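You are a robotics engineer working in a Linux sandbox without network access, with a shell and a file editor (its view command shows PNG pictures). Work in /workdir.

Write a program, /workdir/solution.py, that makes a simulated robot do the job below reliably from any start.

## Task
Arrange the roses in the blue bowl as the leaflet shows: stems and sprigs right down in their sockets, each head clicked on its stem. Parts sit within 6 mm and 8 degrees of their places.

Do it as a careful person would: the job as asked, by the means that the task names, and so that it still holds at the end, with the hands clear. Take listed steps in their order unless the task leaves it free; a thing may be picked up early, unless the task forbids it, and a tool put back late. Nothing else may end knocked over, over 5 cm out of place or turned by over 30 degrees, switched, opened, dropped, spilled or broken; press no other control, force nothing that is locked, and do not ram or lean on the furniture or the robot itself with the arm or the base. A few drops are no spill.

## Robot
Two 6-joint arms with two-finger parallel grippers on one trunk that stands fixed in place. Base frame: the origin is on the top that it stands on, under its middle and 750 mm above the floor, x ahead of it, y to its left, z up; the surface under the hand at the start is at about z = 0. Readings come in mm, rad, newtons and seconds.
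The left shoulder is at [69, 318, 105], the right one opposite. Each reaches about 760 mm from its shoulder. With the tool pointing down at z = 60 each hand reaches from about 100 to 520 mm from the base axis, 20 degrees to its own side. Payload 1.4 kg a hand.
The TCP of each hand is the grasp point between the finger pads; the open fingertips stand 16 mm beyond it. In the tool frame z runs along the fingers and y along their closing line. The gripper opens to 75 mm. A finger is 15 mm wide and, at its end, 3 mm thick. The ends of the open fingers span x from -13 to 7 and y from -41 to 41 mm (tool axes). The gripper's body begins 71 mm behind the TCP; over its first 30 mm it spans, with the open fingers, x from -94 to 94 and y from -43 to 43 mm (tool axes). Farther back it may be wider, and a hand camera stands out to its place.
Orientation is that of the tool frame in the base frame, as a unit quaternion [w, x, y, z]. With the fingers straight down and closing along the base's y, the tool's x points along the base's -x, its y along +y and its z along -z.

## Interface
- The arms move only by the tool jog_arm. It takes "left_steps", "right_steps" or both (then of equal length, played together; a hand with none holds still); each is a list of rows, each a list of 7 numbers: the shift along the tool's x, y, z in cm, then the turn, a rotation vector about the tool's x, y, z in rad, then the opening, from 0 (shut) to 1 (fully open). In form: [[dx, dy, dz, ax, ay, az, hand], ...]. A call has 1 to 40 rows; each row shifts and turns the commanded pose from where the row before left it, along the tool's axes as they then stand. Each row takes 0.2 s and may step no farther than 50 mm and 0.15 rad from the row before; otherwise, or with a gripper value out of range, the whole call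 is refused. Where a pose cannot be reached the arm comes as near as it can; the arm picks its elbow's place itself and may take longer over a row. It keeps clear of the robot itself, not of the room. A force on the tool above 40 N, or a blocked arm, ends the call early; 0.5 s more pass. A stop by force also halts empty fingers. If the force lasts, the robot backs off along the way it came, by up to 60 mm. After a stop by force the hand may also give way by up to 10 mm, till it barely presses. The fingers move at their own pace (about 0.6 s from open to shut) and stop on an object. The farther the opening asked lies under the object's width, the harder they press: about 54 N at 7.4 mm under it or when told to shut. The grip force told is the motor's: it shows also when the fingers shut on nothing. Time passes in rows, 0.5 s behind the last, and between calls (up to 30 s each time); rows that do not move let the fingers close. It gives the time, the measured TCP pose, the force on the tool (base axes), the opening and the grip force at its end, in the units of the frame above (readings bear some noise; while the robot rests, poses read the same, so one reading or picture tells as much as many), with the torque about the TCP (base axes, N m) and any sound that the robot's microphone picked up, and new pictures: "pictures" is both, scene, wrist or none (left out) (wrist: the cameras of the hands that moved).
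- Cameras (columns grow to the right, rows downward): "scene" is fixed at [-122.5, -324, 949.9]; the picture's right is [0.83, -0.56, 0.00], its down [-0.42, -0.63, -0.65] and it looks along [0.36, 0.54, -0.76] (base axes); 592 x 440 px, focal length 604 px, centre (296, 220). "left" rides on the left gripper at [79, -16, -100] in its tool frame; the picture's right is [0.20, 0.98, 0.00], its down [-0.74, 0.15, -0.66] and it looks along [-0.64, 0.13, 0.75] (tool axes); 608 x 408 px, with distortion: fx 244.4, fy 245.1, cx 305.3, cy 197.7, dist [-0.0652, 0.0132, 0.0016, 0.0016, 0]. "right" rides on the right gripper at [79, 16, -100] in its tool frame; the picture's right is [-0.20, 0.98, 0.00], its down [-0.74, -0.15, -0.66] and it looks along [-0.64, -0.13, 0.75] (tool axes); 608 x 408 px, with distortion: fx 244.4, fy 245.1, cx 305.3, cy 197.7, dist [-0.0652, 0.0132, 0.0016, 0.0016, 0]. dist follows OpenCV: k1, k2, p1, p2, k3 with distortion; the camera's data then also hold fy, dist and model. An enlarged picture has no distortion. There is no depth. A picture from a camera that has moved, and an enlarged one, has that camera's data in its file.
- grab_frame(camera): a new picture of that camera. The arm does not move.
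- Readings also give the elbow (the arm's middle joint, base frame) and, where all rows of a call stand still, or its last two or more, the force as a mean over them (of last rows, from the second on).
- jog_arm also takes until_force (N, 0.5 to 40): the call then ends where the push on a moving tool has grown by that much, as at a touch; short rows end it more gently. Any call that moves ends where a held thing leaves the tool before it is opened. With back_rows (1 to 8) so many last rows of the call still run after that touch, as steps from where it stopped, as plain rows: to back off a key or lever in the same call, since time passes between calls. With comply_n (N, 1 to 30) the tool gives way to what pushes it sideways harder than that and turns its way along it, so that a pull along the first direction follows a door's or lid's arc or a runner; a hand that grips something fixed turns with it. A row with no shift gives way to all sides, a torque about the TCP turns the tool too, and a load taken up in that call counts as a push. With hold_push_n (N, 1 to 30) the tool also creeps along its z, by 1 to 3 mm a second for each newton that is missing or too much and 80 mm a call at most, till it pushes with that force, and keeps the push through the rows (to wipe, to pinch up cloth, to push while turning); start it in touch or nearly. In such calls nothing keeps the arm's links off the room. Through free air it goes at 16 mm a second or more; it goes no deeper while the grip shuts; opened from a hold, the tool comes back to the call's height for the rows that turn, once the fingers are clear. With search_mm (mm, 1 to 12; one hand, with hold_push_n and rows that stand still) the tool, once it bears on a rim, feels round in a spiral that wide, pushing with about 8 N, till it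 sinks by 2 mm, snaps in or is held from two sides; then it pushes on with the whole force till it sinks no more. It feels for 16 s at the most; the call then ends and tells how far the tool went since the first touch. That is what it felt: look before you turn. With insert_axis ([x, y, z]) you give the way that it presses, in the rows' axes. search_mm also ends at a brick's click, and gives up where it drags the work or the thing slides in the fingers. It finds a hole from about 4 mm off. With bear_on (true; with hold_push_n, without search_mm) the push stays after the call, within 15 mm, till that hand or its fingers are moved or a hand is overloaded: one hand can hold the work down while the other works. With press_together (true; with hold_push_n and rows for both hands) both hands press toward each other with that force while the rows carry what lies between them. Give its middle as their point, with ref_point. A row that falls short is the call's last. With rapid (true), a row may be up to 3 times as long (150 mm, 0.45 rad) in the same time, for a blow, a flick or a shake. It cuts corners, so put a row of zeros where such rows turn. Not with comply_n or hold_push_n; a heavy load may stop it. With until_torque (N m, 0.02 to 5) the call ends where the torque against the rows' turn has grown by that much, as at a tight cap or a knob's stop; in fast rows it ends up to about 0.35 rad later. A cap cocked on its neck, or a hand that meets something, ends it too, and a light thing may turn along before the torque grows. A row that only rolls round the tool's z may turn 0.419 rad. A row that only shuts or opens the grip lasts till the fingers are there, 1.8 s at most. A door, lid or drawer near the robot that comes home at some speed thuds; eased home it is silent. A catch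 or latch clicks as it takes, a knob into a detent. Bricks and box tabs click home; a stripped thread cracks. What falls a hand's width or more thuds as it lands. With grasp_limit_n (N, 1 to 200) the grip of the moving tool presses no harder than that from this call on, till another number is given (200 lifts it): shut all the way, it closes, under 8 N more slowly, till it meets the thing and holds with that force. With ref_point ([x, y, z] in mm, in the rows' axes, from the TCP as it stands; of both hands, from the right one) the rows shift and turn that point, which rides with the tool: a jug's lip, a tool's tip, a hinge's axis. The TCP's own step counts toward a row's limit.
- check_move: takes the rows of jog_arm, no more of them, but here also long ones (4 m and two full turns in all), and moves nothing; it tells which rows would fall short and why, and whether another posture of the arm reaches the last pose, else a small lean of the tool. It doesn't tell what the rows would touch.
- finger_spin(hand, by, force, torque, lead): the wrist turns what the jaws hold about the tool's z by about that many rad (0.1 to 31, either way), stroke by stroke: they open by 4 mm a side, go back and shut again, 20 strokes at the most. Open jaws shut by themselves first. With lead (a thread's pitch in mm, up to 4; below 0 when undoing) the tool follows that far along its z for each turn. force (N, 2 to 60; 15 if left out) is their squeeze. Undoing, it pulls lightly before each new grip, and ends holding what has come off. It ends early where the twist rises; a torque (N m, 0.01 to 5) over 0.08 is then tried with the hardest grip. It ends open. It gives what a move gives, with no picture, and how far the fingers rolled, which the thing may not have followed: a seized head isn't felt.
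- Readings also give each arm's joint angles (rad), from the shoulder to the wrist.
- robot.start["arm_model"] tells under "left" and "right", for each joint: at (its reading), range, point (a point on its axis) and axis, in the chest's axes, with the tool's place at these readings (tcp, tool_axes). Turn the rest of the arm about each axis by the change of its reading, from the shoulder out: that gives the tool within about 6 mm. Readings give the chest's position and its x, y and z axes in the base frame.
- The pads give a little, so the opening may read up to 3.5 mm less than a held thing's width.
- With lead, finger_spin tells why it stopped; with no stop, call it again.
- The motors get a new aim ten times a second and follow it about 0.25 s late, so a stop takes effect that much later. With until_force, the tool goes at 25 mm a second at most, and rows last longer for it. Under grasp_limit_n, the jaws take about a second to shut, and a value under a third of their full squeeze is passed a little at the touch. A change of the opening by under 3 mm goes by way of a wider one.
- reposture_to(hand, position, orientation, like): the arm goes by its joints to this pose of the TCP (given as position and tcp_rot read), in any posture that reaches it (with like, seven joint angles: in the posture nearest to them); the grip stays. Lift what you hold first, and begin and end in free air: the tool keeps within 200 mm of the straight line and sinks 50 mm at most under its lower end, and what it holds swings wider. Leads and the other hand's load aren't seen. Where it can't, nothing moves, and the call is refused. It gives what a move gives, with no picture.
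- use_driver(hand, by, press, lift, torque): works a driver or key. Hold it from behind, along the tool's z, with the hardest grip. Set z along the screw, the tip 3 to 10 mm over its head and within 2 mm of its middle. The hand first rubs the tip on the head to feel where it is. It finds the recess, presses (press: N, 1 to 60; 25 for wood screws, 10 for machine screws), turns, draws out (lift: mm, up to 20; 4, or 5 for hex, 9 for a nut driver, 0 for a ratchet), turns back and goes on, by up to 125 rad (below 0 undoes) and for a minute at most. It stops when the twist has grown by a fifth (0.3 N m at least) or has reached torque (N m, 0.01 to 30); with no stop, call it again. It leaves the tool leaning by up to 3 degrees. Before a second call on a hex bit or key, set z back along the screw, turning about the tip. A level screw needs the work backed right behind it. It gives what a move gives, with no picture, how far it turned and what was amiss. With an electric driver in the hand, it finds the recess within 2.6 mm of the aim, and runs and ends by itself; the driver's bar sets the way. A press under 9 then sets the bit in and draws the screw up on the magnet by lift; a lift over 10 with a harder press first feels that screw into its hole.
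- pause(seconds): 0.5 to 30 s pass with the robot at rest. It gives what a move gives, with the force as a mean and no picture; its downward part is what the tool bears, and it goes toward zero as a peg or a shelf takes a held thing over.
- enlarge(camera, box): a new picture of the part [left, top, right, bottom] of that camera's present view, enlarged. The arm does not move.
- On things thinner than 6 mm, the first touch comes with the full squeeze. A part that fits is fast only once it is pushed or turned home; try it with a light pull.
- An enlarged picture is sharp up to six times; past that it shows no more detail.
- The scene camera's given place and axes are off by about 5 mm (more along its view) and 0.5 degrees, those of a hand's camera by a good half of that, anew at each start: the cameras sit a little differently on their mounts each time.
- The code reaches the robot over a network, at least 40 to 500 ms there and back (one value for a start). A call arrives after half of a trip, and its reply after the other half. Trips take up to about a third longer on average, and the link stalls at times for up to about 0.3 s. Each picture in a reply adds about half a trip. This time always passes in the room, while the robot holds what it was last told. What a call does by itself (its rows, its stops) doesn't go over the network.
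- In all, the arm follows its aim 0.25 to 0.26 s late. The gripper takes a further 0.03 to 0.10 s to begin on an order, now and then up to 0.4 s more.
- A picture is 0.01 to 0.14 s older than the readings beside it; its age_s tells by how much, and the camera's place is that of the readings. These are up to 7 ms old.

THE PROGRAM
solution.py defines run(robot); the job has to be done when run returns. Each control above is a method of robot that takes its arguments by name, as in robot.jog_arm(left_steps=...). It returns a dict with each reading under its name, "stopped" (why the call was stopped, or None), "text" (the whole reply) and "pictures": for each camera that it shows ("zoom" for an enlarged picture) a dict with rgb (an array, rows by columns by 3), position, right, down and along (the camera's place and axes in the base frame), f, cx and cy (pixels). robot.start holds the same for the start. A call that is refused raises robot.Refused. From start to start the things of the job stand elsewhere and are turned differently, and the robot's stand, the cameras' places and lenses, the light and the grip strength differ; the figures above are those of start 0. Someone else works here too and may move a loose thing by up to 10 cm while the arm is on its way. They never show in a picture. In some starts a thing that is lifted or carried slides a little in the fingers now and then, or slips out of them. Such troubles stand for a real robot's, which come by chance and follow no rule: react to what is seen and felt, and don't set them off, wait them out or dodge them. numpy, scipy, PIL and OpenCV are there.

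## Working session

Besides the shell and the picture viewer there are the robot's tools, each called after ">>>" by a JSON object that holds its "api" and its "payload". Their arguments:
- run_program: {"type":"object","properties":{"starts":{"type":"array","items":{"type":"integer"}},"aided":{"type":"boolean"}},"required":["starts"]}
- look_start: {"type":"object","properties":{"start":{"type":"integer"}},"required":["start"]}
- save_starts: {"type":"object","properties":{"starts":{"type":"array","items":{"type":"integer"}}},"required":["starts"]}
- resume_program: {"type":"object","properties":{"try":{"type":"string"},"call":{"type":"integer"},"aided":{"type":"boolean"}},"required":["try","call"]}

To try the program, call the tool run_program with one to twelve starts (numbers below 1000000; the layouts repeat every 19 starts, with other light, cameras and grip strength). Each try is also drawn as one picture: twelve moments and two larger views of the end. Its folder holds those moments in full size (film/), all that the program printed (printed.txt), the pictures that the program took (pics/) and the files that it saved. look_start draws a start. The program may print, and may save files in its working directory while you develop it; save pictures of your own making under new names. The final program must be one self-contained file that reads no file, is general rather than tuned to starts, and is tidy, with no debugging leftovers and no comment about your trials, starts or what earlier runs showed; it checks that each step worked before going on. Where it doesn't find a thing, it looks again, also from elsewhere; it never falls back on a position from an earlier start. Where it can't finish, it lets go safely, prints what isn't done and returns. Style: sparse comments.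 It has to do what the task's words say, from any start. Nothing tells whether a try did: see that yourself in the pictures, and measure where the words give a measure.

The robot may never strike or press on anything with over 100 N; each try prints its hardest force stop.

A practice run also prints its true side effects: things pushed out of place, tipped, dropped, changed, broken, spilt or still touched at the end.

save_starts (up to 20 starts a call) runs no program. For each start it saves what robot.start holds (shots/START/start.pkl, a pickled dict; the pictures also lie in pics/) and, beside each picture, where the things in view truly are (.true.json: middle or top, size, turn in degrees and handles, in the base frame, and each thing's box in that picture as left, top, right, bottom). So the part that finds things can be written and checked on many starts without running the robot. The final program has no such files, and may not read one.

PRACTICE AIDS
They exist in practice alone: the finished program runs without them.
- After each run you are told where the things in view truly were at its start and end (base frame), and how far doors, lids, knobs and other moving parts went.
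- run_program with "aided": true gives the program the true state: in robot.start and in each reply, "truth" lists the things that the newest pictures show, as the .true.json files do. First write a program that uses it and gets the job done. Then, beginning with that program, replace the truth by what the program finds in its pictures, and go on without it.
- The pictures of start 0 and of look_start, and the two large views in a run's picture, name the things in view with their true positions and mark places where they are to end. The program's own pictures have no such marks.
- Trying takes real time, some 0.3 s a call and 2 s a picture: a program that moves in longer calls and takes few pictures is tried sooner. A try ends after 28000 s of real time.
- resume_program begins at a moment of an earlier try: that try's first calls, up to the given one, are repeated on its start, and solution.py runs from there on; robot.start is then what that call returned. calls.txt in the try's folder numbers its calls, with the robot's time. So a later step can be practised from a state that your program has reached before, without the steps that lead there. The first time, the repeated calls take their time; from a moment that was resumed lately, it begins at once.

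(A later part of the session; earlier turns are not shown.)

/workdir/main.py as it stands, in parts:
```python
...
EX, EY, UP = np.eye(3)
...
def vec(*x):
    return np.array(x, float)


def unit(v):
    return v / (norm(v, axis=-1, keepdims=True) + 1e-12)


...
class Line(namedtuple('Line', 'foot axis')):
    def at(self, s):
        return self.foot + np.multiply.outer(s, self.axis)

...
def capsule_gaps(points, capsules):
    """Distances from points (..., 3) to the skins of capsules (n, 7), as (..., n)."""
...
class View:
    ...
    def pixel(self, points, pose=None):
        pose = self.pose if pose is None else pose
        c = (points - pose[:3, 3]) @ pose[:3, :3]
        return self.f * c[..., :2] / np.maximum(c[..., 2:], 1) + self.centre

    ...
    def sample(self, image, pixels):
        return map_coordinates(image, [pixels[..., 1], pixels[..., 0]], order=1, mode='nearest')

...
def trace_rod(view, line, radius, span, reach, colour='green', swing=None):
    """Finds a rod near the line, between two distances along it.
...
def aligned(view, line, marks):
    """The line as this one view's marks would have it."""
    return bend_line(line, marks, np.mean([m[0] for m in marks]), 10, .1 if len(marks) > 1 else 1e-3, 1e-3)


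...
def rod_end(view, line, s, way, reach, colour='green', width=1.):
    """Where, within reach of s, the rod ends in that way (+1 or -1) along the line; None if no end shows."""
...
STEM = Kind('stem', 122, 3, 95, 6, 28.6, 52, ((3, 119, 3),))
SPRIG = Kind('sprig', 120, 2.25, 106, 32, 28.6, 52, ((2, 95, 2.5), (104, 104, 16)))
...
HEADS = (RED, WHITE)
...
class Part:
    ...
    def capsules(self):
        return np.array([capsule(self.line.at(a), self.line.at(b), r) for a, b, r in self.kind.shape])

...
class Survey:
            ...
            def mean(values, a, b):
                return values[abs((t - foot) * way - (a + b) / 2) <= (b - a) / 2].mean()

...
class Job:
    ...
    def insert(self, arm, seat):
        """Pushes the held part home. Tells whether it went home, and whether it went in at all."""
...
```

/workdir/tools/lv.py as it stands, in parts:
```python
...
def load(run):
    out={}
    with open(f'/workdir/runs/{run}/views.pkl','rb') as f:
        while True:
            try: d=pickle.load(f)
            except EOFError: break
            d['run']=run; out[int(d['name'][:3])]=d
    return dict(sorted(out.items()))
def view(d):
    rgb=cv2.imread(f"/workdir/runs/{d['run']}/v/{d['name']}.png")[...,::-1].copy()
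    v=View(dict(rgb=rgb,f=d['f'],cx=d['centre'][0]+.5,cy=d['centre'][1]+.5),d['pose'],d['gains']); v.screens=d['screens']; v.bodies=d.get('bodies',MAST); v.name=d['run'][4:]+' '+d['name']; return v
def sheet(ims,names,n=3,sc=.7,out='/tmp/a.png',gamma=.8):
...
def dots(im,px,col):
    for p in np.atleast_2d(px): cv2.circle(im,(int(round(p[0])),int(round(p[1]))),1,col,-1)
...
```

View /tmp/a.png

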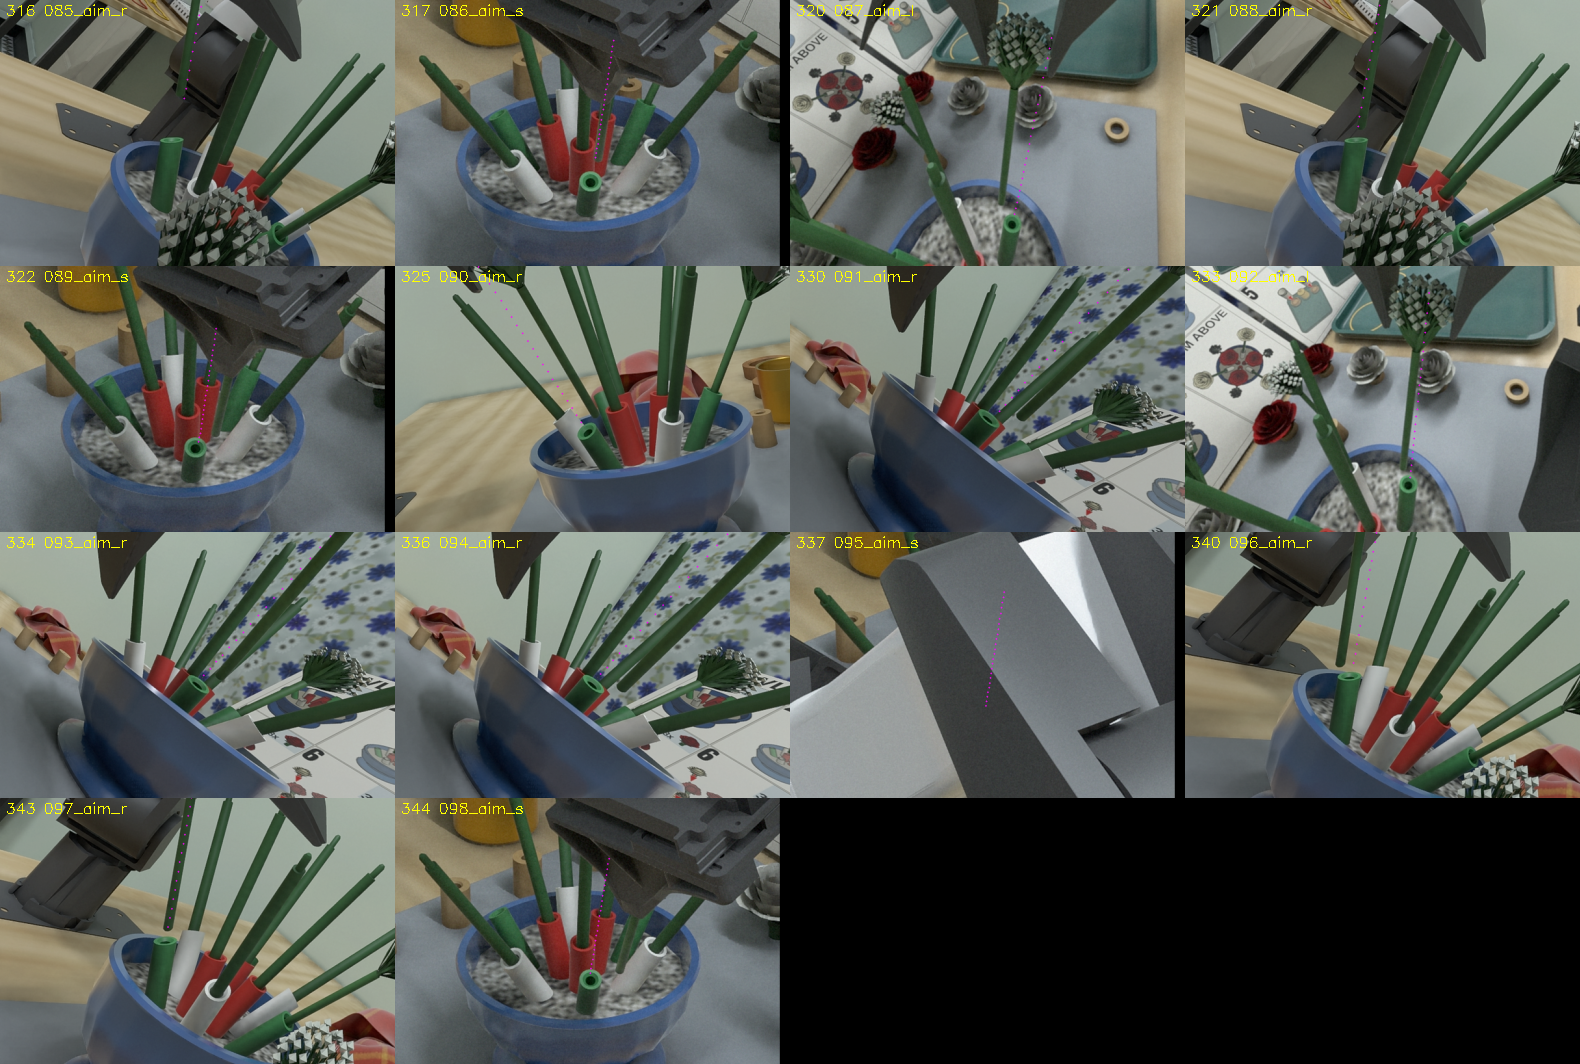

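```bash
cd /workdir && for s in 64 84 59; do echo == $s; grep -E "FAULT|TROUBLE|stock|put down|route ends|no route|peg|reply|plan .* 0\.0|plan (stem|sprig) .*[0-9]\.[0-9]+\] .* (9|1[01]|7)[0-9]\.|plan head" runs/016_start$s/out.txt | sed -E 's/(ste|spr|red|whi) \[[ 0-9-]*\](; |$)//g' | cut -c1-200 | head -50; done
```

```text
== 64
[62 70s cpu18] stock 15 
[100 138s cpu26] FAULT: let go at [340.0, 320.3, 295.9] 4.80
[102 138s cpu26] TROUBLE the left arm was stopped: let go for a test
[159 220s cpu44] stock 14 ste [334 309  11][0.36 0.93 0.  ]; 
[218 318s cpu57] plan stem [333.52 309.23  11.  ] 0.01 left 100.00 5
[358 557s cpu70] FAULT: let go at [422.3, 125.4, 132.8] 30.00
[360 557s cpu70] TROUBLE the left arm was stopped: let go for a test
[374 589s cpu72]   reply stopped in row 1 (left hand): the held thing left the tool; the commanded pose is now the measured one ['heard: thud', 'stopped in row 1 (left hand): the held thing left the t
[374 589s cpu72] TROUBLE the left arm was stopped: stopped in row 1 (left hand): the held thing left the tool; the commanded pose is now the measured one
[433 664s cpu89] stock 8 spr [261  35  11][0.75 0.65 0.11]; 
[444 694s cpu93] FAULT: let go at [382.4, 393.0, 365.5] 30.00
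[446 694s cpu93] TROUBLE the left arm was stopped: let go for a test
[502 768s cpu108] stock 8 spr [262  35  10][0.74 0.66 0.13]; ste [352 466  -3][-0.36 -0.68  0.64]; 
[502 768s cpu111] plan sprig [261.68  35.43  10.26] 0.00 left 90.00 8
[511 798s cpu160] TROUBLE there is no place to lay the sprig down
[518 848s cpu195] put down Line(foot=array([427.93, 160.03,  10.48]), axis=array([-0.15,  0.98,  0.13])) 55 6.32
[525 893s cpu197] plan sprig [427.93 160.03  10.48] 0.00 left 80.00 8
[567 974s cpu200] TROUBLE no sprig is to be seen
[624 1050s cpu221] stock 7 spr [256 466   2][ 0.97 -0.22  0.13]; 
[624 1050s cpu223] plan sprig [256.41 465.69   2.19] 0.01 left 70.00 7
[635 1082s cpu223]   reply stopped in row 4 (left hand): the held thing left the tool; the commanded pose is now the measured one ['stopped in row 4 (left hand): the held thing left the tool; the comm
[635 1082s cpu223] TROUBLE the right arm was stopped: stopped in row 4 (left hand): the held thing left the tool; the commanded pose is now the measured one
[689 1140s cpu241] stock 7 spr [254 362   2][0.26 0.96 0.13]; 
[689 1140s cpu242] plan sprig [254.05 361.6    2.33] 0.00 left 90.00 7
[698 1164s cpu284] TROUBLE there is no place to lay the sprig down
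[703 1199s cpu286] put down Line(foot=array([238.71, 205.09,  10.48]), axis=array([0.13, 0.98, 0.13])) 0 2.44
[710 1213s cpu287] plan sprig [238.71 205.09  10.48] 0.00 left 70.00 7
== 84
[62 63s cpu19] stock 15 spr [462 249  10][0.73 0.67 0.14]; 
[102 131s cpu26] FAULT: let go at [293.0, 192.5, 230.0] 5.00
[104 131s cpu26] TROUBLE the left arm was stopped: let go for a test
[161 207s cpu46] stock 14 spr [462 250  10][0.74 0.66 0.14]; ste [396 254  80][-0.87 -0.5   0.02]; 
[234 330s cpu57] FAULT: let go at [354.8, 337.0, 170.0] 5.00
[236 330s cpu57] TROUBLE the left arm was stopped: let go for a test
[292 400s cpu73] stock 12 ste [343 330  11][0.57 0.82 0.  ]; spr [462 246  10][0.71 0.69 0.14]; ste [408 263  79][-0.84 -0.55  0.03]; 
[292 400s cpu77] plan stem [342.78 330.1   11.  ] 0.01 left 100.00 5
[360 528s cpu87] plan stem [407.86 263.28  79.25] 0.00 left 90.00 3
[371 549s cpu97] put down Line(foot=array([238.79, 230.6 ,  11.  ]), axis=array([0.54, 0.84, 0.  ])) 16 3.37
[380 577s cpu98] plan stem [238.79 230.6   11.  ] 0.01 left 75.00 3
[388 592s cpu98] FAULT: let go at [277.8, 286.2, 75.7] 5.00
[390 592s cpu98] TROUBLE the left arm was stopped: let go for a test
[445 661s cpu114] stock 10 ste [320 348  11][-0.58 -0.81  0.  ]; spr [463 248  10][0.72 0.68 0.14]; 
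[445 661s cpu114] plan stem [320.09 348.01  11.  ] 0.00 left 100.00 3
[445 661s cpu114] route ends left [119.44  -2.05] [ 0.19  0.09  0.35  1.29  0.11 -0.74]
[445 661s cpu114] route ends left [119.44  -2.05] [ 0.19  0.09  0.35  1.29  0.11 -0.74]
[445 661s cpu114] route ends left [119.44  -2.05] [ 0.19  0.09  0.35  1.29  0.11 -0.74]
[445 661s cpu114] TROUBLE no free way for the left arm
[496 729s cpu129] stock 10 ste [317 350  11][-0.54 -0.84  0.  ]; spr [463 248  10][0.72 0.68 0.13]; 
[496 729s cpu131] plan stem [316.83 350.16  11.  ] 0.00 left 100.00 3
[496 729s cpu131] route ends left [118.62  -0.61] [ 0.2   0.08  0.37  1.29  0.11 -0.77]
[496 729s cpu131] route ends left [118.62  -0.61] [ 0.2   0.08  0.37  1.29  0.11 -0.77]
[496 729s cpu131] route ends left [118.62  -0.61] [ 0.2   0.08  0.37  1.29  0.11 -0.77]
[496 729s cpu131] TROUBLE no free way for the left arm
[547 792s cpu146] stock 10 ste [320 346  11][-0.58 -0.82  0.  ]; spr [463 248  10][0.73 0.67 0.15]; 
[547 792s cpu147] plan stem [319.73 346.31  11.  ] 0.00 left 100.00 3
[547 792s cpu147] route ends left [118.27  -3.54] [ 0.18  0.09  0.36  1.29  0.11 -0.75]
[547 792s cpu147] route ends left [118.27  -3.54] [ 0.18  0.09  0.36  1.29  0.11 -0.75]
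[547 792s cpu147] route ends left [118.27  -3.54] [ 0.18  0.09  0.36  1.29  0.11 -0.75]
[547 792s cpu147] TROUBLE no free way for the left arm
[599 866s cpu162] stock 10 ste [319 349  11][-0.56 -0.83  0.  ]; spr [463 247  10][0.72 0.69 0.13]; 
[599 866s cpu163] plan stem [319.31 349.45  11.  ] 0.00 left 90.00 3
[602 880s cpu164] peg [np.float64(5.25), np.float64(128.0)] [np.float32(0.61162865), np.float32(0.6193568), np.float32(0.36660948), np.float32(0.62210655)] 0.39
[608 889s cpu213] TROUBLE there is no place to lay the stem down
[613 927s cpu222] put down Line(foot=array([363.78, 335.72,  11.  ]), axis=array([ 0.47, -0.88,  0.  ])) 0 1.92
[621 950s cpu223] plan stem [363.78 335.72  11.  ] 0.00 left 90.00 3
[630 968s cpu223] TROUBLE the fingers missed the stem
[685 1030s cpu248] stock 11 ste [443 238  11][-0.45  0.89  0.  ]; spr [463 247  10][0.71 0.69 0.13]; spr [407 349  -3][-0.41 -0.6   0.68]; 
[740 1146s cpu263] plan sprig [463.5  247.2   10.08] 0.00 left 110.00 6
[751 1167s cpu267] put down Line(foot=array([383.33, 308.74,  10.48]), axis=array([ 0.39, -0.91,  0.13])) 0 6.65
[758 1185s cpu270] plan sprig [383.33 308.74  10.48] 0.00 left 75.00 6
[957 1511s cpu300] stock 2 spr [444 236  10][-0.48  0.87  0.13]; 
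== 59
[63 92s cpu18] stock 15 
[230 392s cpu38] FAULT: let go at [243.2, 361.7, 189.7] 4.90
[232 392s cpu38] TROUBLE the left arm was stopped: let go for a test
[290 492s cpu55] stock 10 ste [255 354  11][0.38 0.92 0.  ]; 
[290 492s cpu55] plan stem [255.33 353.79  11.  ] 0.00 left 100.00 4
[299 518s cpu93] TROUBLE there is no place to lay the stem down
[303 550s cpu93] FAULT: let go at [282.4, 435.7, 140.1] 4.90
[305 550s cpu93] TROUBLE the left arm was stopped: let go for a test
[360 629s cpu108] stock 10 ste [262 357  11][0.35 0.94 0.  ]; 
[360 629s cpu109] plan stem [262.28 356.83  11.  ] 0.00 left 100.00 4
[369 655s cpu161] TROUBLE there is no place to lay the stem down
[374 691s cpu223] TROUBLE there is no place to lay the stem down
[377 723s cpu289] TROUBLE there is no place to lay the stem down
[380 756s cpu345] TROUBLE there is no place to lay the stem down
[383 788s cpu393] TROUBLE there is no place to lay the stem down
[386 820s cpu394] put down Line(foot=array([257.74, 292.46,  11.  ]), axis=array([0.92, 0.4 , 0.  ])) 0 0.09
[403 854s cpu396] FAULT: let go at [502.1, 338.6, 124.1] 29.90
[405 854s cpu396] TROUBLE the left arm was stopped: let go for a test
[461 944s cpu420] stock 10 
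[531 1080s cpu432] route ends left [40.34 -0.02] [ 0.7  -0.45  0.41  1.22  0.69  0.27]
[533 1087s cpu432] route ends left [40.64 -0.02] [ 0.7  -0.45  0.41  1.22  0.69  0.27]
[533 1087s cpu432] route ends left [40.64 -0.02] [ 0.7  -0.45  0.41  1.22  0.69  0.27]
[533 1087s cpu432] TROUBLE no free way for the left arm
[540 1103s cpu434] route ends left [31.04 -0.02] [ 0.75 -0.38  0.38  1.33  0.86  0.72]
[542 1108s cpu434] route ends left [31.15 -0.02] [ 0.75 -0.38  0.38  1.33  0.86  0.72]
[542 1108s cpu434] route ends left [31.15 -0.02] [ 0.75 -0.38  0.38  1.33  0.86  0.72]
[542 1108s cpu434] TROUBLE no free way for the left arm
[547 1117s cpu435] route ends left [31.15 -0.02] [ 0.75 -0.38  0.38  1.33  0.86  0.72]
[549 1122s cpu435] route ends left [31.15 -0.02] [ 0.75 -0.38  0.38  1.33  0.86  0.72]
[549 1122s cpu435] route ends left [31.15 -0.02] [ 0.75 -0.38  0.38  1.33  0.86  0.72]
[549 1122s cpu435] TROUBLE no free way for the left arm
[552 1124s cpu441] TROUBLE there is no place to lay the sprig down
[557 1139s cpu442] route ends left [31.26 -0.02] [ 0.75 -0.38  0.38  1.33  0.86  0.72]
[559 1144s cpu442] route ends left [31.28 -0.02] [ 0.75 -0.38  0.38  1.33  0.86  0.72]
[559 1144s cpu442] route ends left [31.28 -0.02] [ 0.75 -0.38  0.38  1.33  0.86  0.72]
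[559 1144s cpu442] TROUBLE no free way for the left arm
[564 1154s cpu444] route ends left [31.39 -0.02] [ 0.75 -0.38  0.38  1.33  0.86  0.72]
[566 1159s cpu444] route ends left [31.39 -0.02] [ 0.75 -0.38  0.38  1.33  0.86  0.72]
[566 1159s cpu444] route ends left [31.39 -0.02] [ 0.75 -0.38  0.38  1.33  0.86  0.72]
[566 1159s cpu444] TROUBLE no free way for the left arm
[571 1168s cpu445] route ends left [31.4  -0.02] [ 0.75 -0.38  0.38  1.33  0.86  0.72]
[573 1173s cpu445] route ends left [31.5  -0.02] [ 0.75 -0.38  0.38  1.33  0.86  0.72]
[573 1173s cpu445] route ends left [31.5  -0.02] [ 0.75 -0.38  0.38  1.33  0.86  0.72]
[573 1173s cpu445] TROUBLE no free way for the left arm
[576 1175s cpu452] TROUBLE there is no place to lay the sprig down
[579 1184s cpu453] put down Line(foot=array([393.18, 149.87,  10.48]), axis=array([-0.98, -0.17,  0.13])) 32 0.29
[753 1523s cpu478] stock 3 spr [397 144  10][-0.99 -0.1   0.12]; ste [261 288  11][0.91 0.41 0.  ]; 
```

```bash
cd /workdir && awk -F'[][ ]' '$2>=490 && $2<760' runs/016_start57/out.txt | grep -v " rod \| head \|stands\|route\|  sight\|fix" | head -60 | cut -c1-170; grep "bowl" runs/016_start57/out.txt; grep stock runs/016_start57/out.txt | tail -3 | cut -c1-250;  grep stock runs/016_start59/out.txt | sed -n 4p
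```

```text
[490 826s cpu82] align [-7.77  6.04  0.77] slant 3.7 height 23.6 [ 1.75 -4.4   0.37] [ 0.7  -0.02 -0.71] 3.00
[494 829s cpu83] align [-0.75  0.19 -0.12] slant 0.3 height 7.2 [ 1.67 -4.49  0.29] [ 0.7  -0.02 -0.71] 3.00
[495 833s cpu83] push 12 0.00 0.00 reached 3.4 [4.32 3.35 2.92] [-0.8  0.   1.8] 25.20  
[496 835s cpu83] push 12 0.00 0.70 reached 9.4 [2.92 1.98 1.84] [ 0.5 -1.5 -0.9] 25.20   
[497 837s cpu83] push 28.60 0.00 0.00 reached 16.0 [5.69 4.6  3.94] [-1.1 -3.3  2.3] 25.20    
[499 842s cpu83] push 12 0.00 0.00 reached 3.8 [1.88 4.04 2.64] [-0.7 -0.8  1.6] 25.20      
[500 844s cpu83] push 12 0.00 0.70 reached 8.9 [0.1  2.65 1.36] [ 0.4 -3.  -0.2] 25.20       
[501 846s cpu83] push 28.60 0.00 0.00 reached 14.5 [2.42 4.8  3.2 ] [-1.3 -2.7  2.2] 25.20        
[504 853s cpu83] push 12 0.00 0.00 reached 9.0 [1.42 1.47 1.09] [-1.1 -1.9  0.1] 25.20           
[505 855s cpu83] push 28.60 0.00 0.00 reached 16.0 [2.32 4.94 3.05] [-0.5 -4.1  1.8] 25.20            
[509 860s cpu83] align [-16.76 -10.87 -10.28] slant 10.4 height 9.3 [-0.7  -3.42 -2.04] [ 0.78 -0.15 -0.61] 0.27
[511 865s cpu83] settle right 1 [ 0.23  0.18 -2.18]
[520 883s cpu84] align [-7.66 10.91  3.23] slant 10.3 height 6.9 [ 2.17 -0.93  1.04] [ 0.85 -0.01 -0.52] 0.60
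[522 888s cpu84] settle right 1 [-0.29  1.22  2.13]
[531 900s cpu86] align [-0.17  5.97  2.94] slant 3.2 height 8.4 [2.42 0.25 1.43] [ 0.86  0.03 -0.51] 0.22
[533 905s cpu86] settle right 1 [0.18 2.42 1.78]
[539 912s cpu87] align [-0.24  6.06  2.96] slant 1.8 height 7.3 [ 2.18 -0.35  1.  ] [ 0.85  0.04 -0.52] 0.27
[541 917s cpu87] settle right 1 [-1.7   0.37  1.95]
[547 926s cpu89] align [-1.5   6.74  2.93] slant 2.4 height 9.1 [-0.11 -6.28 -3.2 ] [ 0.83  0.03 -0.56] 0.28
[549 930s cpu89] settle right 1 [-1.75  0.95  2.42]
[549 930s cpu89] TROUBLE the sprig does not come to lie over its seat
[559 946s cpu90] bowl [288.33 184.14   0.  ] 33.30
[559 946s cpu112] TROUBLE there is no place to lay the sprig down
[564 973s cpu130] TROUBLE there is no place to lay the sprig down
[569 993s cpu150] TROUBLE there is no place to lay the sprig down
[574 1017s cpu165] TROUBLE there is no place to lay the sprig down
[579 1036s cpu174] TROUBLE there is no place to lay the sprig down
[584 1047s cpu175] put down Line(foot=array([366.85, 193.14,  10.48]), axis=array([-0.15, -0.98,  0.13])) 16 0.45
[589 1060s cpu175] settle right 1 [-7.01 -6.26 -4.95]
[589 1060s cpu175] TROUBLE something is in the way of the right hand
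[595 1069s cpu177] put down Line(foot=array([361.2 ,  78.98,  10.48]), axis=array([-0.98,  0.16,  0.13])) 16 2.21
[608 1101s cpu180] sight 0.96 [-4.67 -2.23  0.  ]
[611 1106s cpu180] settle left 1 [ 0.06  1.31 -0.74]
[612 1108s cpu180] grip 46.90
[613 1110s cpu181] stage 0 left 17.36 3.94
[619 1117s cpu181] align [-0.08 -6.8   0.99] slant 2.7 height 16.9 [-0.31 -1.06  2.49] [-0.68  0.01 -0.73] 0.25
[621 1122s cpu181] settle left 1 [1.1  0.28 1.12]
[623 1122s cpu181] align [ 1.01  0.96 -0.34] slant 0.1 height 8.2 [-0.23 -1.08  2.  ] [-0.68  0.01 -0.73] 0.25
[625 1127s cpu181] push 8 0.00 0.00 reached 7.3 [-0.18  0.81 -0.08] [1.5 0.2 0.8] 46.90   
[626 1129s cpu181] push 8.29 3 0 reached 9.5 [ 0.5   2.03 -0.39] [ 1.1 -0.3  1.4] 46.90    snap
[636 1144s cpu184] sight 0.81 [ 1.1  -0.37  0.  ]
[640 1151s cpu184] grip 45.80
[641 1151s cpu184] FAULT: let go at [152.4, 77.0, 55.8] 45.80
[643 1151s cpu184] TROUBLE the left arm was stopped: let go for a test
[700 1241s cpu203] stock 6 spr [380  57  11][-0.84  0.53  0.12]; red [484 134   8]; red [ 77 114  -7]; whi [317  49  10]; whi [399  50  11]; whi [472 230   7]
[703 1263s cpu205] sight 0.96 [-2.51 -1.1   0.  ]
[706 1269s cpu205] settle left 1 [-0.87  0.65 -2.14]
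[707 1271s cpu205] grip 46.90
[708 1273s cpu205] stage 1 left 16.08 3.90
[714 1283s cpu206] align [6.54 0.45 1.49] slant 1.7 height 23.1 [-2.23 -0.45 -1.43] [-0.58 -0.   -0.81] 0.27
[718 1288s cpu206] align [ 0.04  0.88 -0.08] slant 0.2 height 6.4 [-1.89 -0.41 -0.62] [-0.58 -0.   -0.81] 0.27
[719 1290s cpu206] push 8 0.00 0.00 reached 7.7 [-0.29 -0.44 -0.02] [ 0.4 -1.2  2.5] 46.90  
[720 1293s cpu206] push 8.72 3 0 reached 9.5 [0.61 1.13 0.03] [ 0.8 -1.2  3.5] 46.90   snap
[2 0s cpu1] bowl [305.01 203.05   0.  ] -0.09
[559 946s cpu90] bowl [288.33 184.14   0.  ] 33.30
[1096 1972s cpu360] stock 5 spr [380  57  11][-0.84  0.53  0.11]; red [ 77 115  -7]; whi [316  50   9]; whi [398  50  11]; whi [470 229   8]
[1148 2070s cpu391] stock 5 spr [380  57  11][-0.84  0.53  0.12]; red [ 76 115  -8]; whi [398  49  12]; whi [317  51   8]; whi [470 228   9]
[1268 2321s cpu421] stock 1 red [315 450  -1]
[461 944s cpu420] stock 10 spr [420 161   8]; spr [425 333   8]; spr [498 327   8]; spr [301 303   8]; red [132 181   2]; red [494 172   9]; red [494  66  10]; whi [329  90   8]; whi [410  88  13]; whi [494 256   8]
```

```bash
cd /workdir && cat > /tmp/b4.py <<'E'
import sys; sys.path.insert(0,'/workdir/tools')
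from lv import *
ims=[];names=[]
for run in ('016_start64','016_start84','016_start59','016_start57'):
  for d in load(run).values():
    if 'pre' in d['name']:
        T=d['tools'][d['name'][-1]=='r']; p=min(d['loose'],key=lambda p:capsule_gaps(T[:3,3]-50*UP,p.capsules()).min())
        if not p.upright and p.kind not in HEADS:
            v=view(d); im=v.rgb.copy(); dots(im,v.pixel(p.line.at(np.r_[0,1,2,3,np.arange(10,p.kind.length+1,10.)])),(255,0,255))
            ims.append(im); names.append(run[-2:]+' %d '%d['call']+d['name'])
print(len(ims)); sheet(ims[:16],names[:16],4,.65)
E
python3 /tmp/b4.py; grep -h "\] grip" runs/01[56]*/out.txt | awk '{print int($NF*2)/2}' | sort -n | uniq -c | tr '\n' ';'
```

```text
16
      4 0;      1 2.5;      3 3;     16 4.5;     51 5;      1 25.5;      1 27;     21 29;      3 29.5;      7 30;      1 45;      8 45.5;     14 46;     29 46.5;      7 47;
```

View /tmp/a.png

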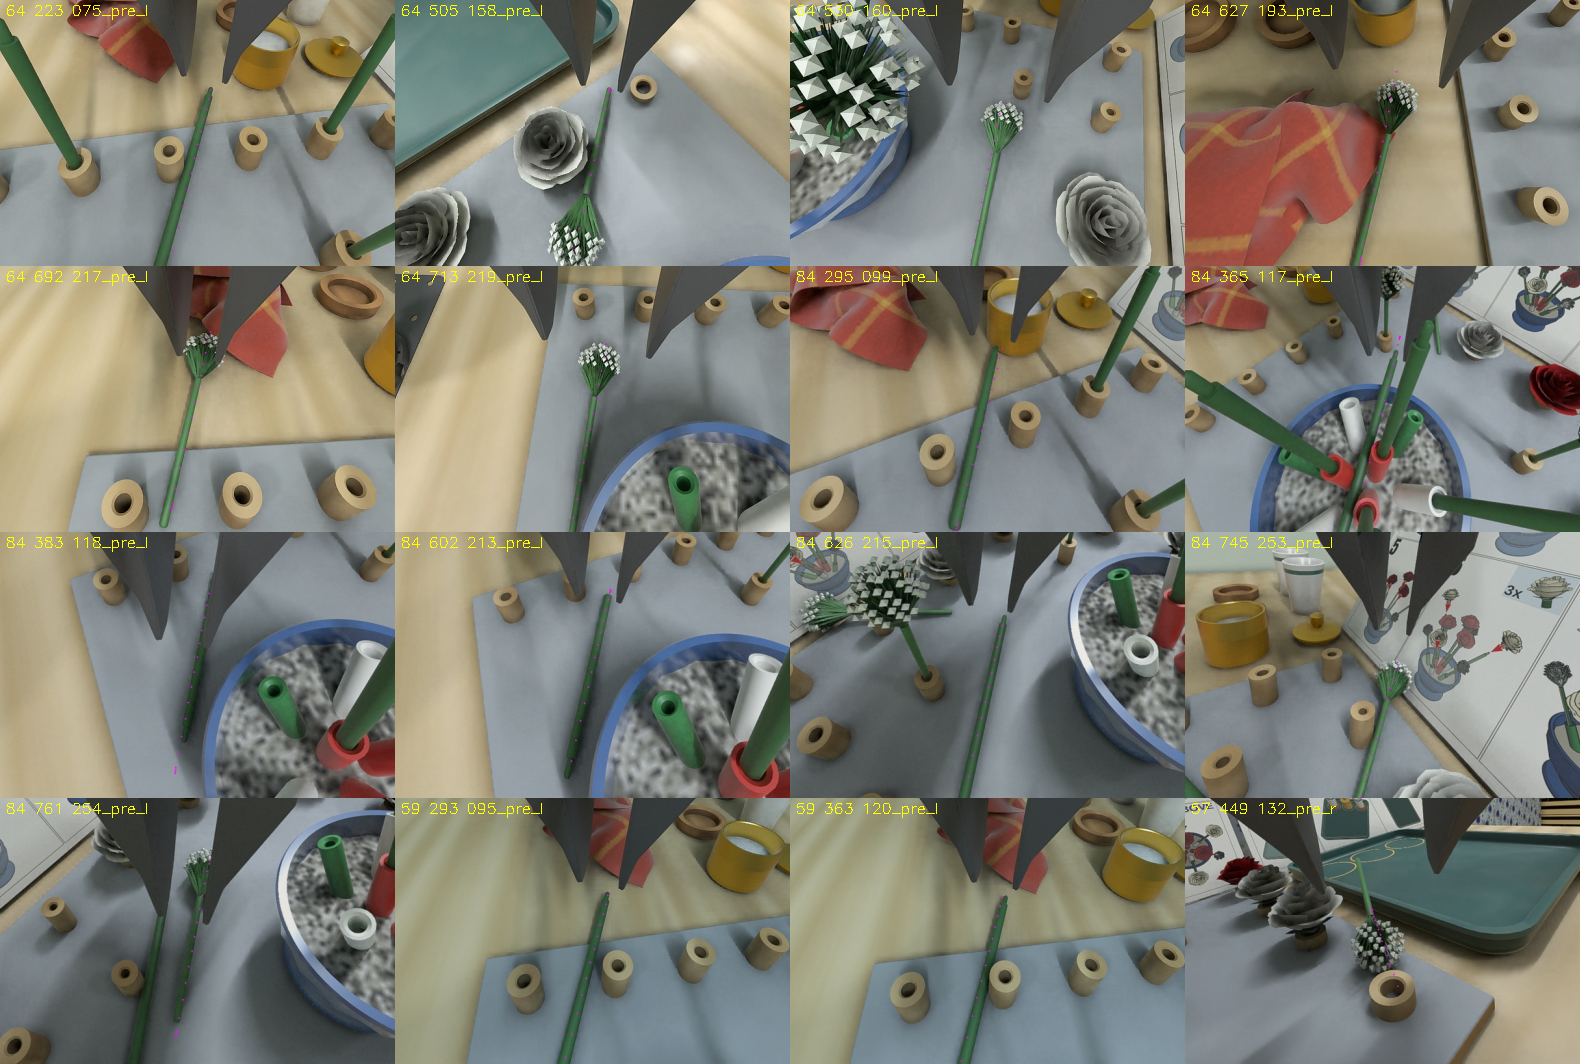

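```bash
cd /workdir && awk -F'[][ ]' '$2>=613 && $2<=630' runs/016_start84/out.txt | cut -c1-170; awk -F'[][ ]' '$2>=360 && $2<=390' runs/016_start84/out.txt | grep -v "rod\|head" | cut -c1-170;  grep -h "\] sight \[" runs/016_start{64,84,59}/out.txt | cut -d']' -f2 | tr '\n' ' '
```

```text
[613 927s cpu222] put down Line(foot=array([363.78, 335.72,  11.  ]), axis=array([ 0.47, -0.88,  0.  ])) 0 1.92
[621 950s cpu223] plan stem [363.78 335.72  11.  ] 0.00 left 90.00 3
[621 950s cpu223] route left [ 4.13 13.89] 12 3
[626 962s cpu223] sight [-0.3  -0.16 -0.04]
[630 968s cpu223] grip 0.00
[630 968s cpu223] TROUBLE the fingers missed the stem
[360 528s cpu86] stands stem 4 2 2
[360 528s cpu86] lean [3, 2] [-2.98 -0.41 -2.28]
[360 528s cpu86] seated stem 4
[360 528s cpu87] plan stem [407.86 263.28  79.25] 0.00 left 90.00 3
[365 541s cpu87] sight [-1.98  3.11  0.44]
[370 548s cpu87] grip 5.00
[371 549s cpu97] put down Line(foot=array([238.79, 230.6 ,  11.  ]), axis=array([0.54, 0.84, 0.  ])) 16 3.37
[380 577s cpu98] plan stem [238.79 230.6   11.  ] 0.01 left 75.00 3
[380 577s cpu98] route left [16.68 11.6 ] 13 3
[383 586s cpu98] sight [ 2.09 -1.35 -0.21]
[387 592s cpu98] grip 5.00
[388 592s cpu98] FAULT: let go at [277.8, 286.2, 75.7] 5.00
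[390 592s cpu98] TROUBLE the left arm was stopped: let go for a test
 sight [-0.83 -1.94 -0.    sight [-0.41 -1.01 -0.    sight [-1.1  -2.68 -0.    sight [ 0.39  0.93 -0.    sight [-1.26  0.47  0.13  sight [ 0.07  0.09 -0.    sight [ 0.52  0.41 -0.    sight [-1.55 -1.96 -0.02  sight [ 0.09 -0.78 -0.05  sight [-1.11 -2.7  -0.05  sight [ 0.66 -0.75  0.1   sight [ 3.46  0.57 -0.29  sight [-1.22 -5.11 -0.47  sight [-0.75  0.19  0.08  sight [-1.99  0.22  0.15  sight [-1.49  3.48 -0.    sight [ 0.17  1.59 -0.    sight [ 0.2   1.59 -0.    sight [-1.25  2.86 -0.    sight [-0.11 -1.02 -0.    sight [-3.8   2.58  0.54  sight [-0.06 -0.09 -0.    sight [-1.98  3.11  0.44  sight [ 2.09 -1.35 -0.21  sight [-0.46  0.31  0.06  sight [-0.3  -0.16 -0.04  sight [ 0.57 -3.65 -0.04  sight [ 0.02 -0.04 -0.05  sight [-0.03  0.03  0.01  sight [1.22 0.53 0.13  sight [-0.58 -1.44 -0.    sight [-0.2  -0.52 -0.    sight [ 0.06  0.17 -0.    sight [ 0.37 -0.84 -0.    sight [ 0.62  0.84 -0.    sight [ 0.68  1.72 -0.    sight [-0.71  0.29  0.09  sight [ 2.18 -0.81 -0.25  sight [-0.34 -0.81 -0.04  sight [-0.18 -0.44 -0.03  sight [ 0.03  0.26 -0.05  sight [ 0.16 -0.35 -0.05 
```

```bash
cd /workdir && grep -n "self.box\|self.floor\|self.board\|Room(\|floor" src/*.py | cut -c1-175; cat > /tmp/b5.py <<'E'
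import sys; sys.path.insert(0,'/workdir/tools')
from lv import *
for run in ('016_start64','016_start84','016_start59','016_start57'):
  for d in load(run).values():
    if 'pre' in d['name']:
        T=d['tools'][d['name'][-1]=='r']; p=min(d['loose'],key=lambda p:capsule_gaps(T[:3,3]-50*UP,p.capsules()).min())
        if not p.upright and p.kind not in HEADS:
            v=view(d); m=trace_rod(v,p.line,p.kind.radius,(30,108 if p.kind==STEM else 76),16,swing=.25)
            if not m: print(run,d['name'],'no trace'); continue
            line=aligned(v,p.line,m); side=unit(np.cross(line.axis,v.eye-line.foot)); out=[]
            if p.kind==SPRIG: out=[rod_end(v,line,0,-1,14,width=.5)]+[rod_end(v,line,87,-1,14,width=w) for w in (5,6,7)]
            else:
              for s,way in ((0,-1),(122,1)):
                t=rod_end(v,line,s,way,14,width=.5); out.append(t)
                if t is not None:
                    w=[v.sample(v.green,v.pixel(line.at(t-way*vec(*x))[:,None]+np.outer(np.arange(-4.5,4.6,.25),side))).mean() for x in ((3,4.5,6),(13,16,19))]; out.append('r%.2f'%(w[0]/w[1]))
            print(run[-2:],d['call'],p.kind.name,*out)
E
python3 /tmp/b5.py
```

```text
src/d_plan.py:49:    def __init__(self, capsules, box, floor=BOARD_Z):
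src/d_plan.py:50:        self.capsules, self.guard, self.box, self.floor = np.concatenate([MAST, *capsules]), MAST, box, floor
src/d_plan.py:59:        (_, right), (far, left) = self.box
src/d_plan.py:62:        return np.minimum.reduce([capsule_gaps(centres, self.capsules).min(-1), z - self.floor, beside, behind])
src/e_find.py:168:        floor = BOARD_Z * on_board(part.line.at(50) - self.middle, 0)
src/e_find.py:169:        line = Line(np.r_[foot[:2], floor + kind.radius], unit(unit(axis * [1, 1, 0]) + RESTING[kind] * UP))
src/f_job.py:30:        self.bowl = self.box = self.board = None
src/f_job.py:31:        self.floor, self.attempts, self.flops = 165, Counter(), []
src/f_job.py:66:    def room(self, arm, without=(), mate=True, floor=None, brush=0):
src/f_job.py:71:        room = Room(capsules, self.box, self.floor if floor is None else floor)
src/f_job.py:100:        if Room([arm.mate.body()], self.box, -1000).clearance(arm, np.array(joints), 75, arm.held).min() < 30:
src/f_job.py:172:                    self.board, self.box = self.middle, self.middle[:2] + [[-400, -230], [200, 210]]
src/f_job.py:199:        self.loose, self.floor, shots = [], 165, []
src/f_job.py:251:        survey = Survey(views, np.concatenate([self.bowl_body(), MAST] + [arm.body()[-3:] for arm in self.arms]), known, self.board)
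src/f_job.py:260:        spots = np.array([p.line.at(s)[:2] for p in self.loose for s in (0, p.kind.length)] + [self.board[:2] + 150, self.board[:2] - 100])
src/f_job.py:261:        self.box = np.array([spots.min(0) - 120, np.minimum(spots.max(0) + [40, 60], [self.board[0] + 225, np.inf])])
src/f_job.py:262:        self.floor = BOARD_Z
src/f_job.py:418:            part = Part(kind, Line(np.r_[self.board[:2] + self.random.uniform(*BOARD), 0] - axis * kind.length / 2, axis))
src/f_job.py:421:            if on_board(centres - self.board, 30 + radii[:, None]).all() and (capsule_gaps(centres, room.capsules).min(1) - radii).min() > 12:
src/f_job.py:427:        kind, room, opening = arm.held.kind, self.room(arm, mate=False, floor=BOARD_Z - 6), min(arm.width + 16, 75)
src/f_job.py:448:        room = Room(self.obstacles(), self.box)
64 223 stem None 122.5 r0.57
64 505 sprig -1.0 87.25 87.5 88.5
64 530 sprig None 86.75 88.0 89.25
64 627 sprig None 82.25 83.75 85.0
64 692 sprig -7.5 81.0 82.5 83.75
64 713 sprig None 87.0 88.25 89.5
84 295 stem None 121.5 r0.57
84 365 stem None None
84 383 stem None None
84 602 stem 5.25 r0.99 128.0 r0.59
84 626 stem None 130.0 r0.52
84 745 sprig None 82.75 84.0 85.25
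84 761 sprig 7.25 92.75 94.25 95.5
59 293 stem None 122.5 r0.57
59 363 stem None 121.75 r0.57
016_start57 132_pre_r no trace
```

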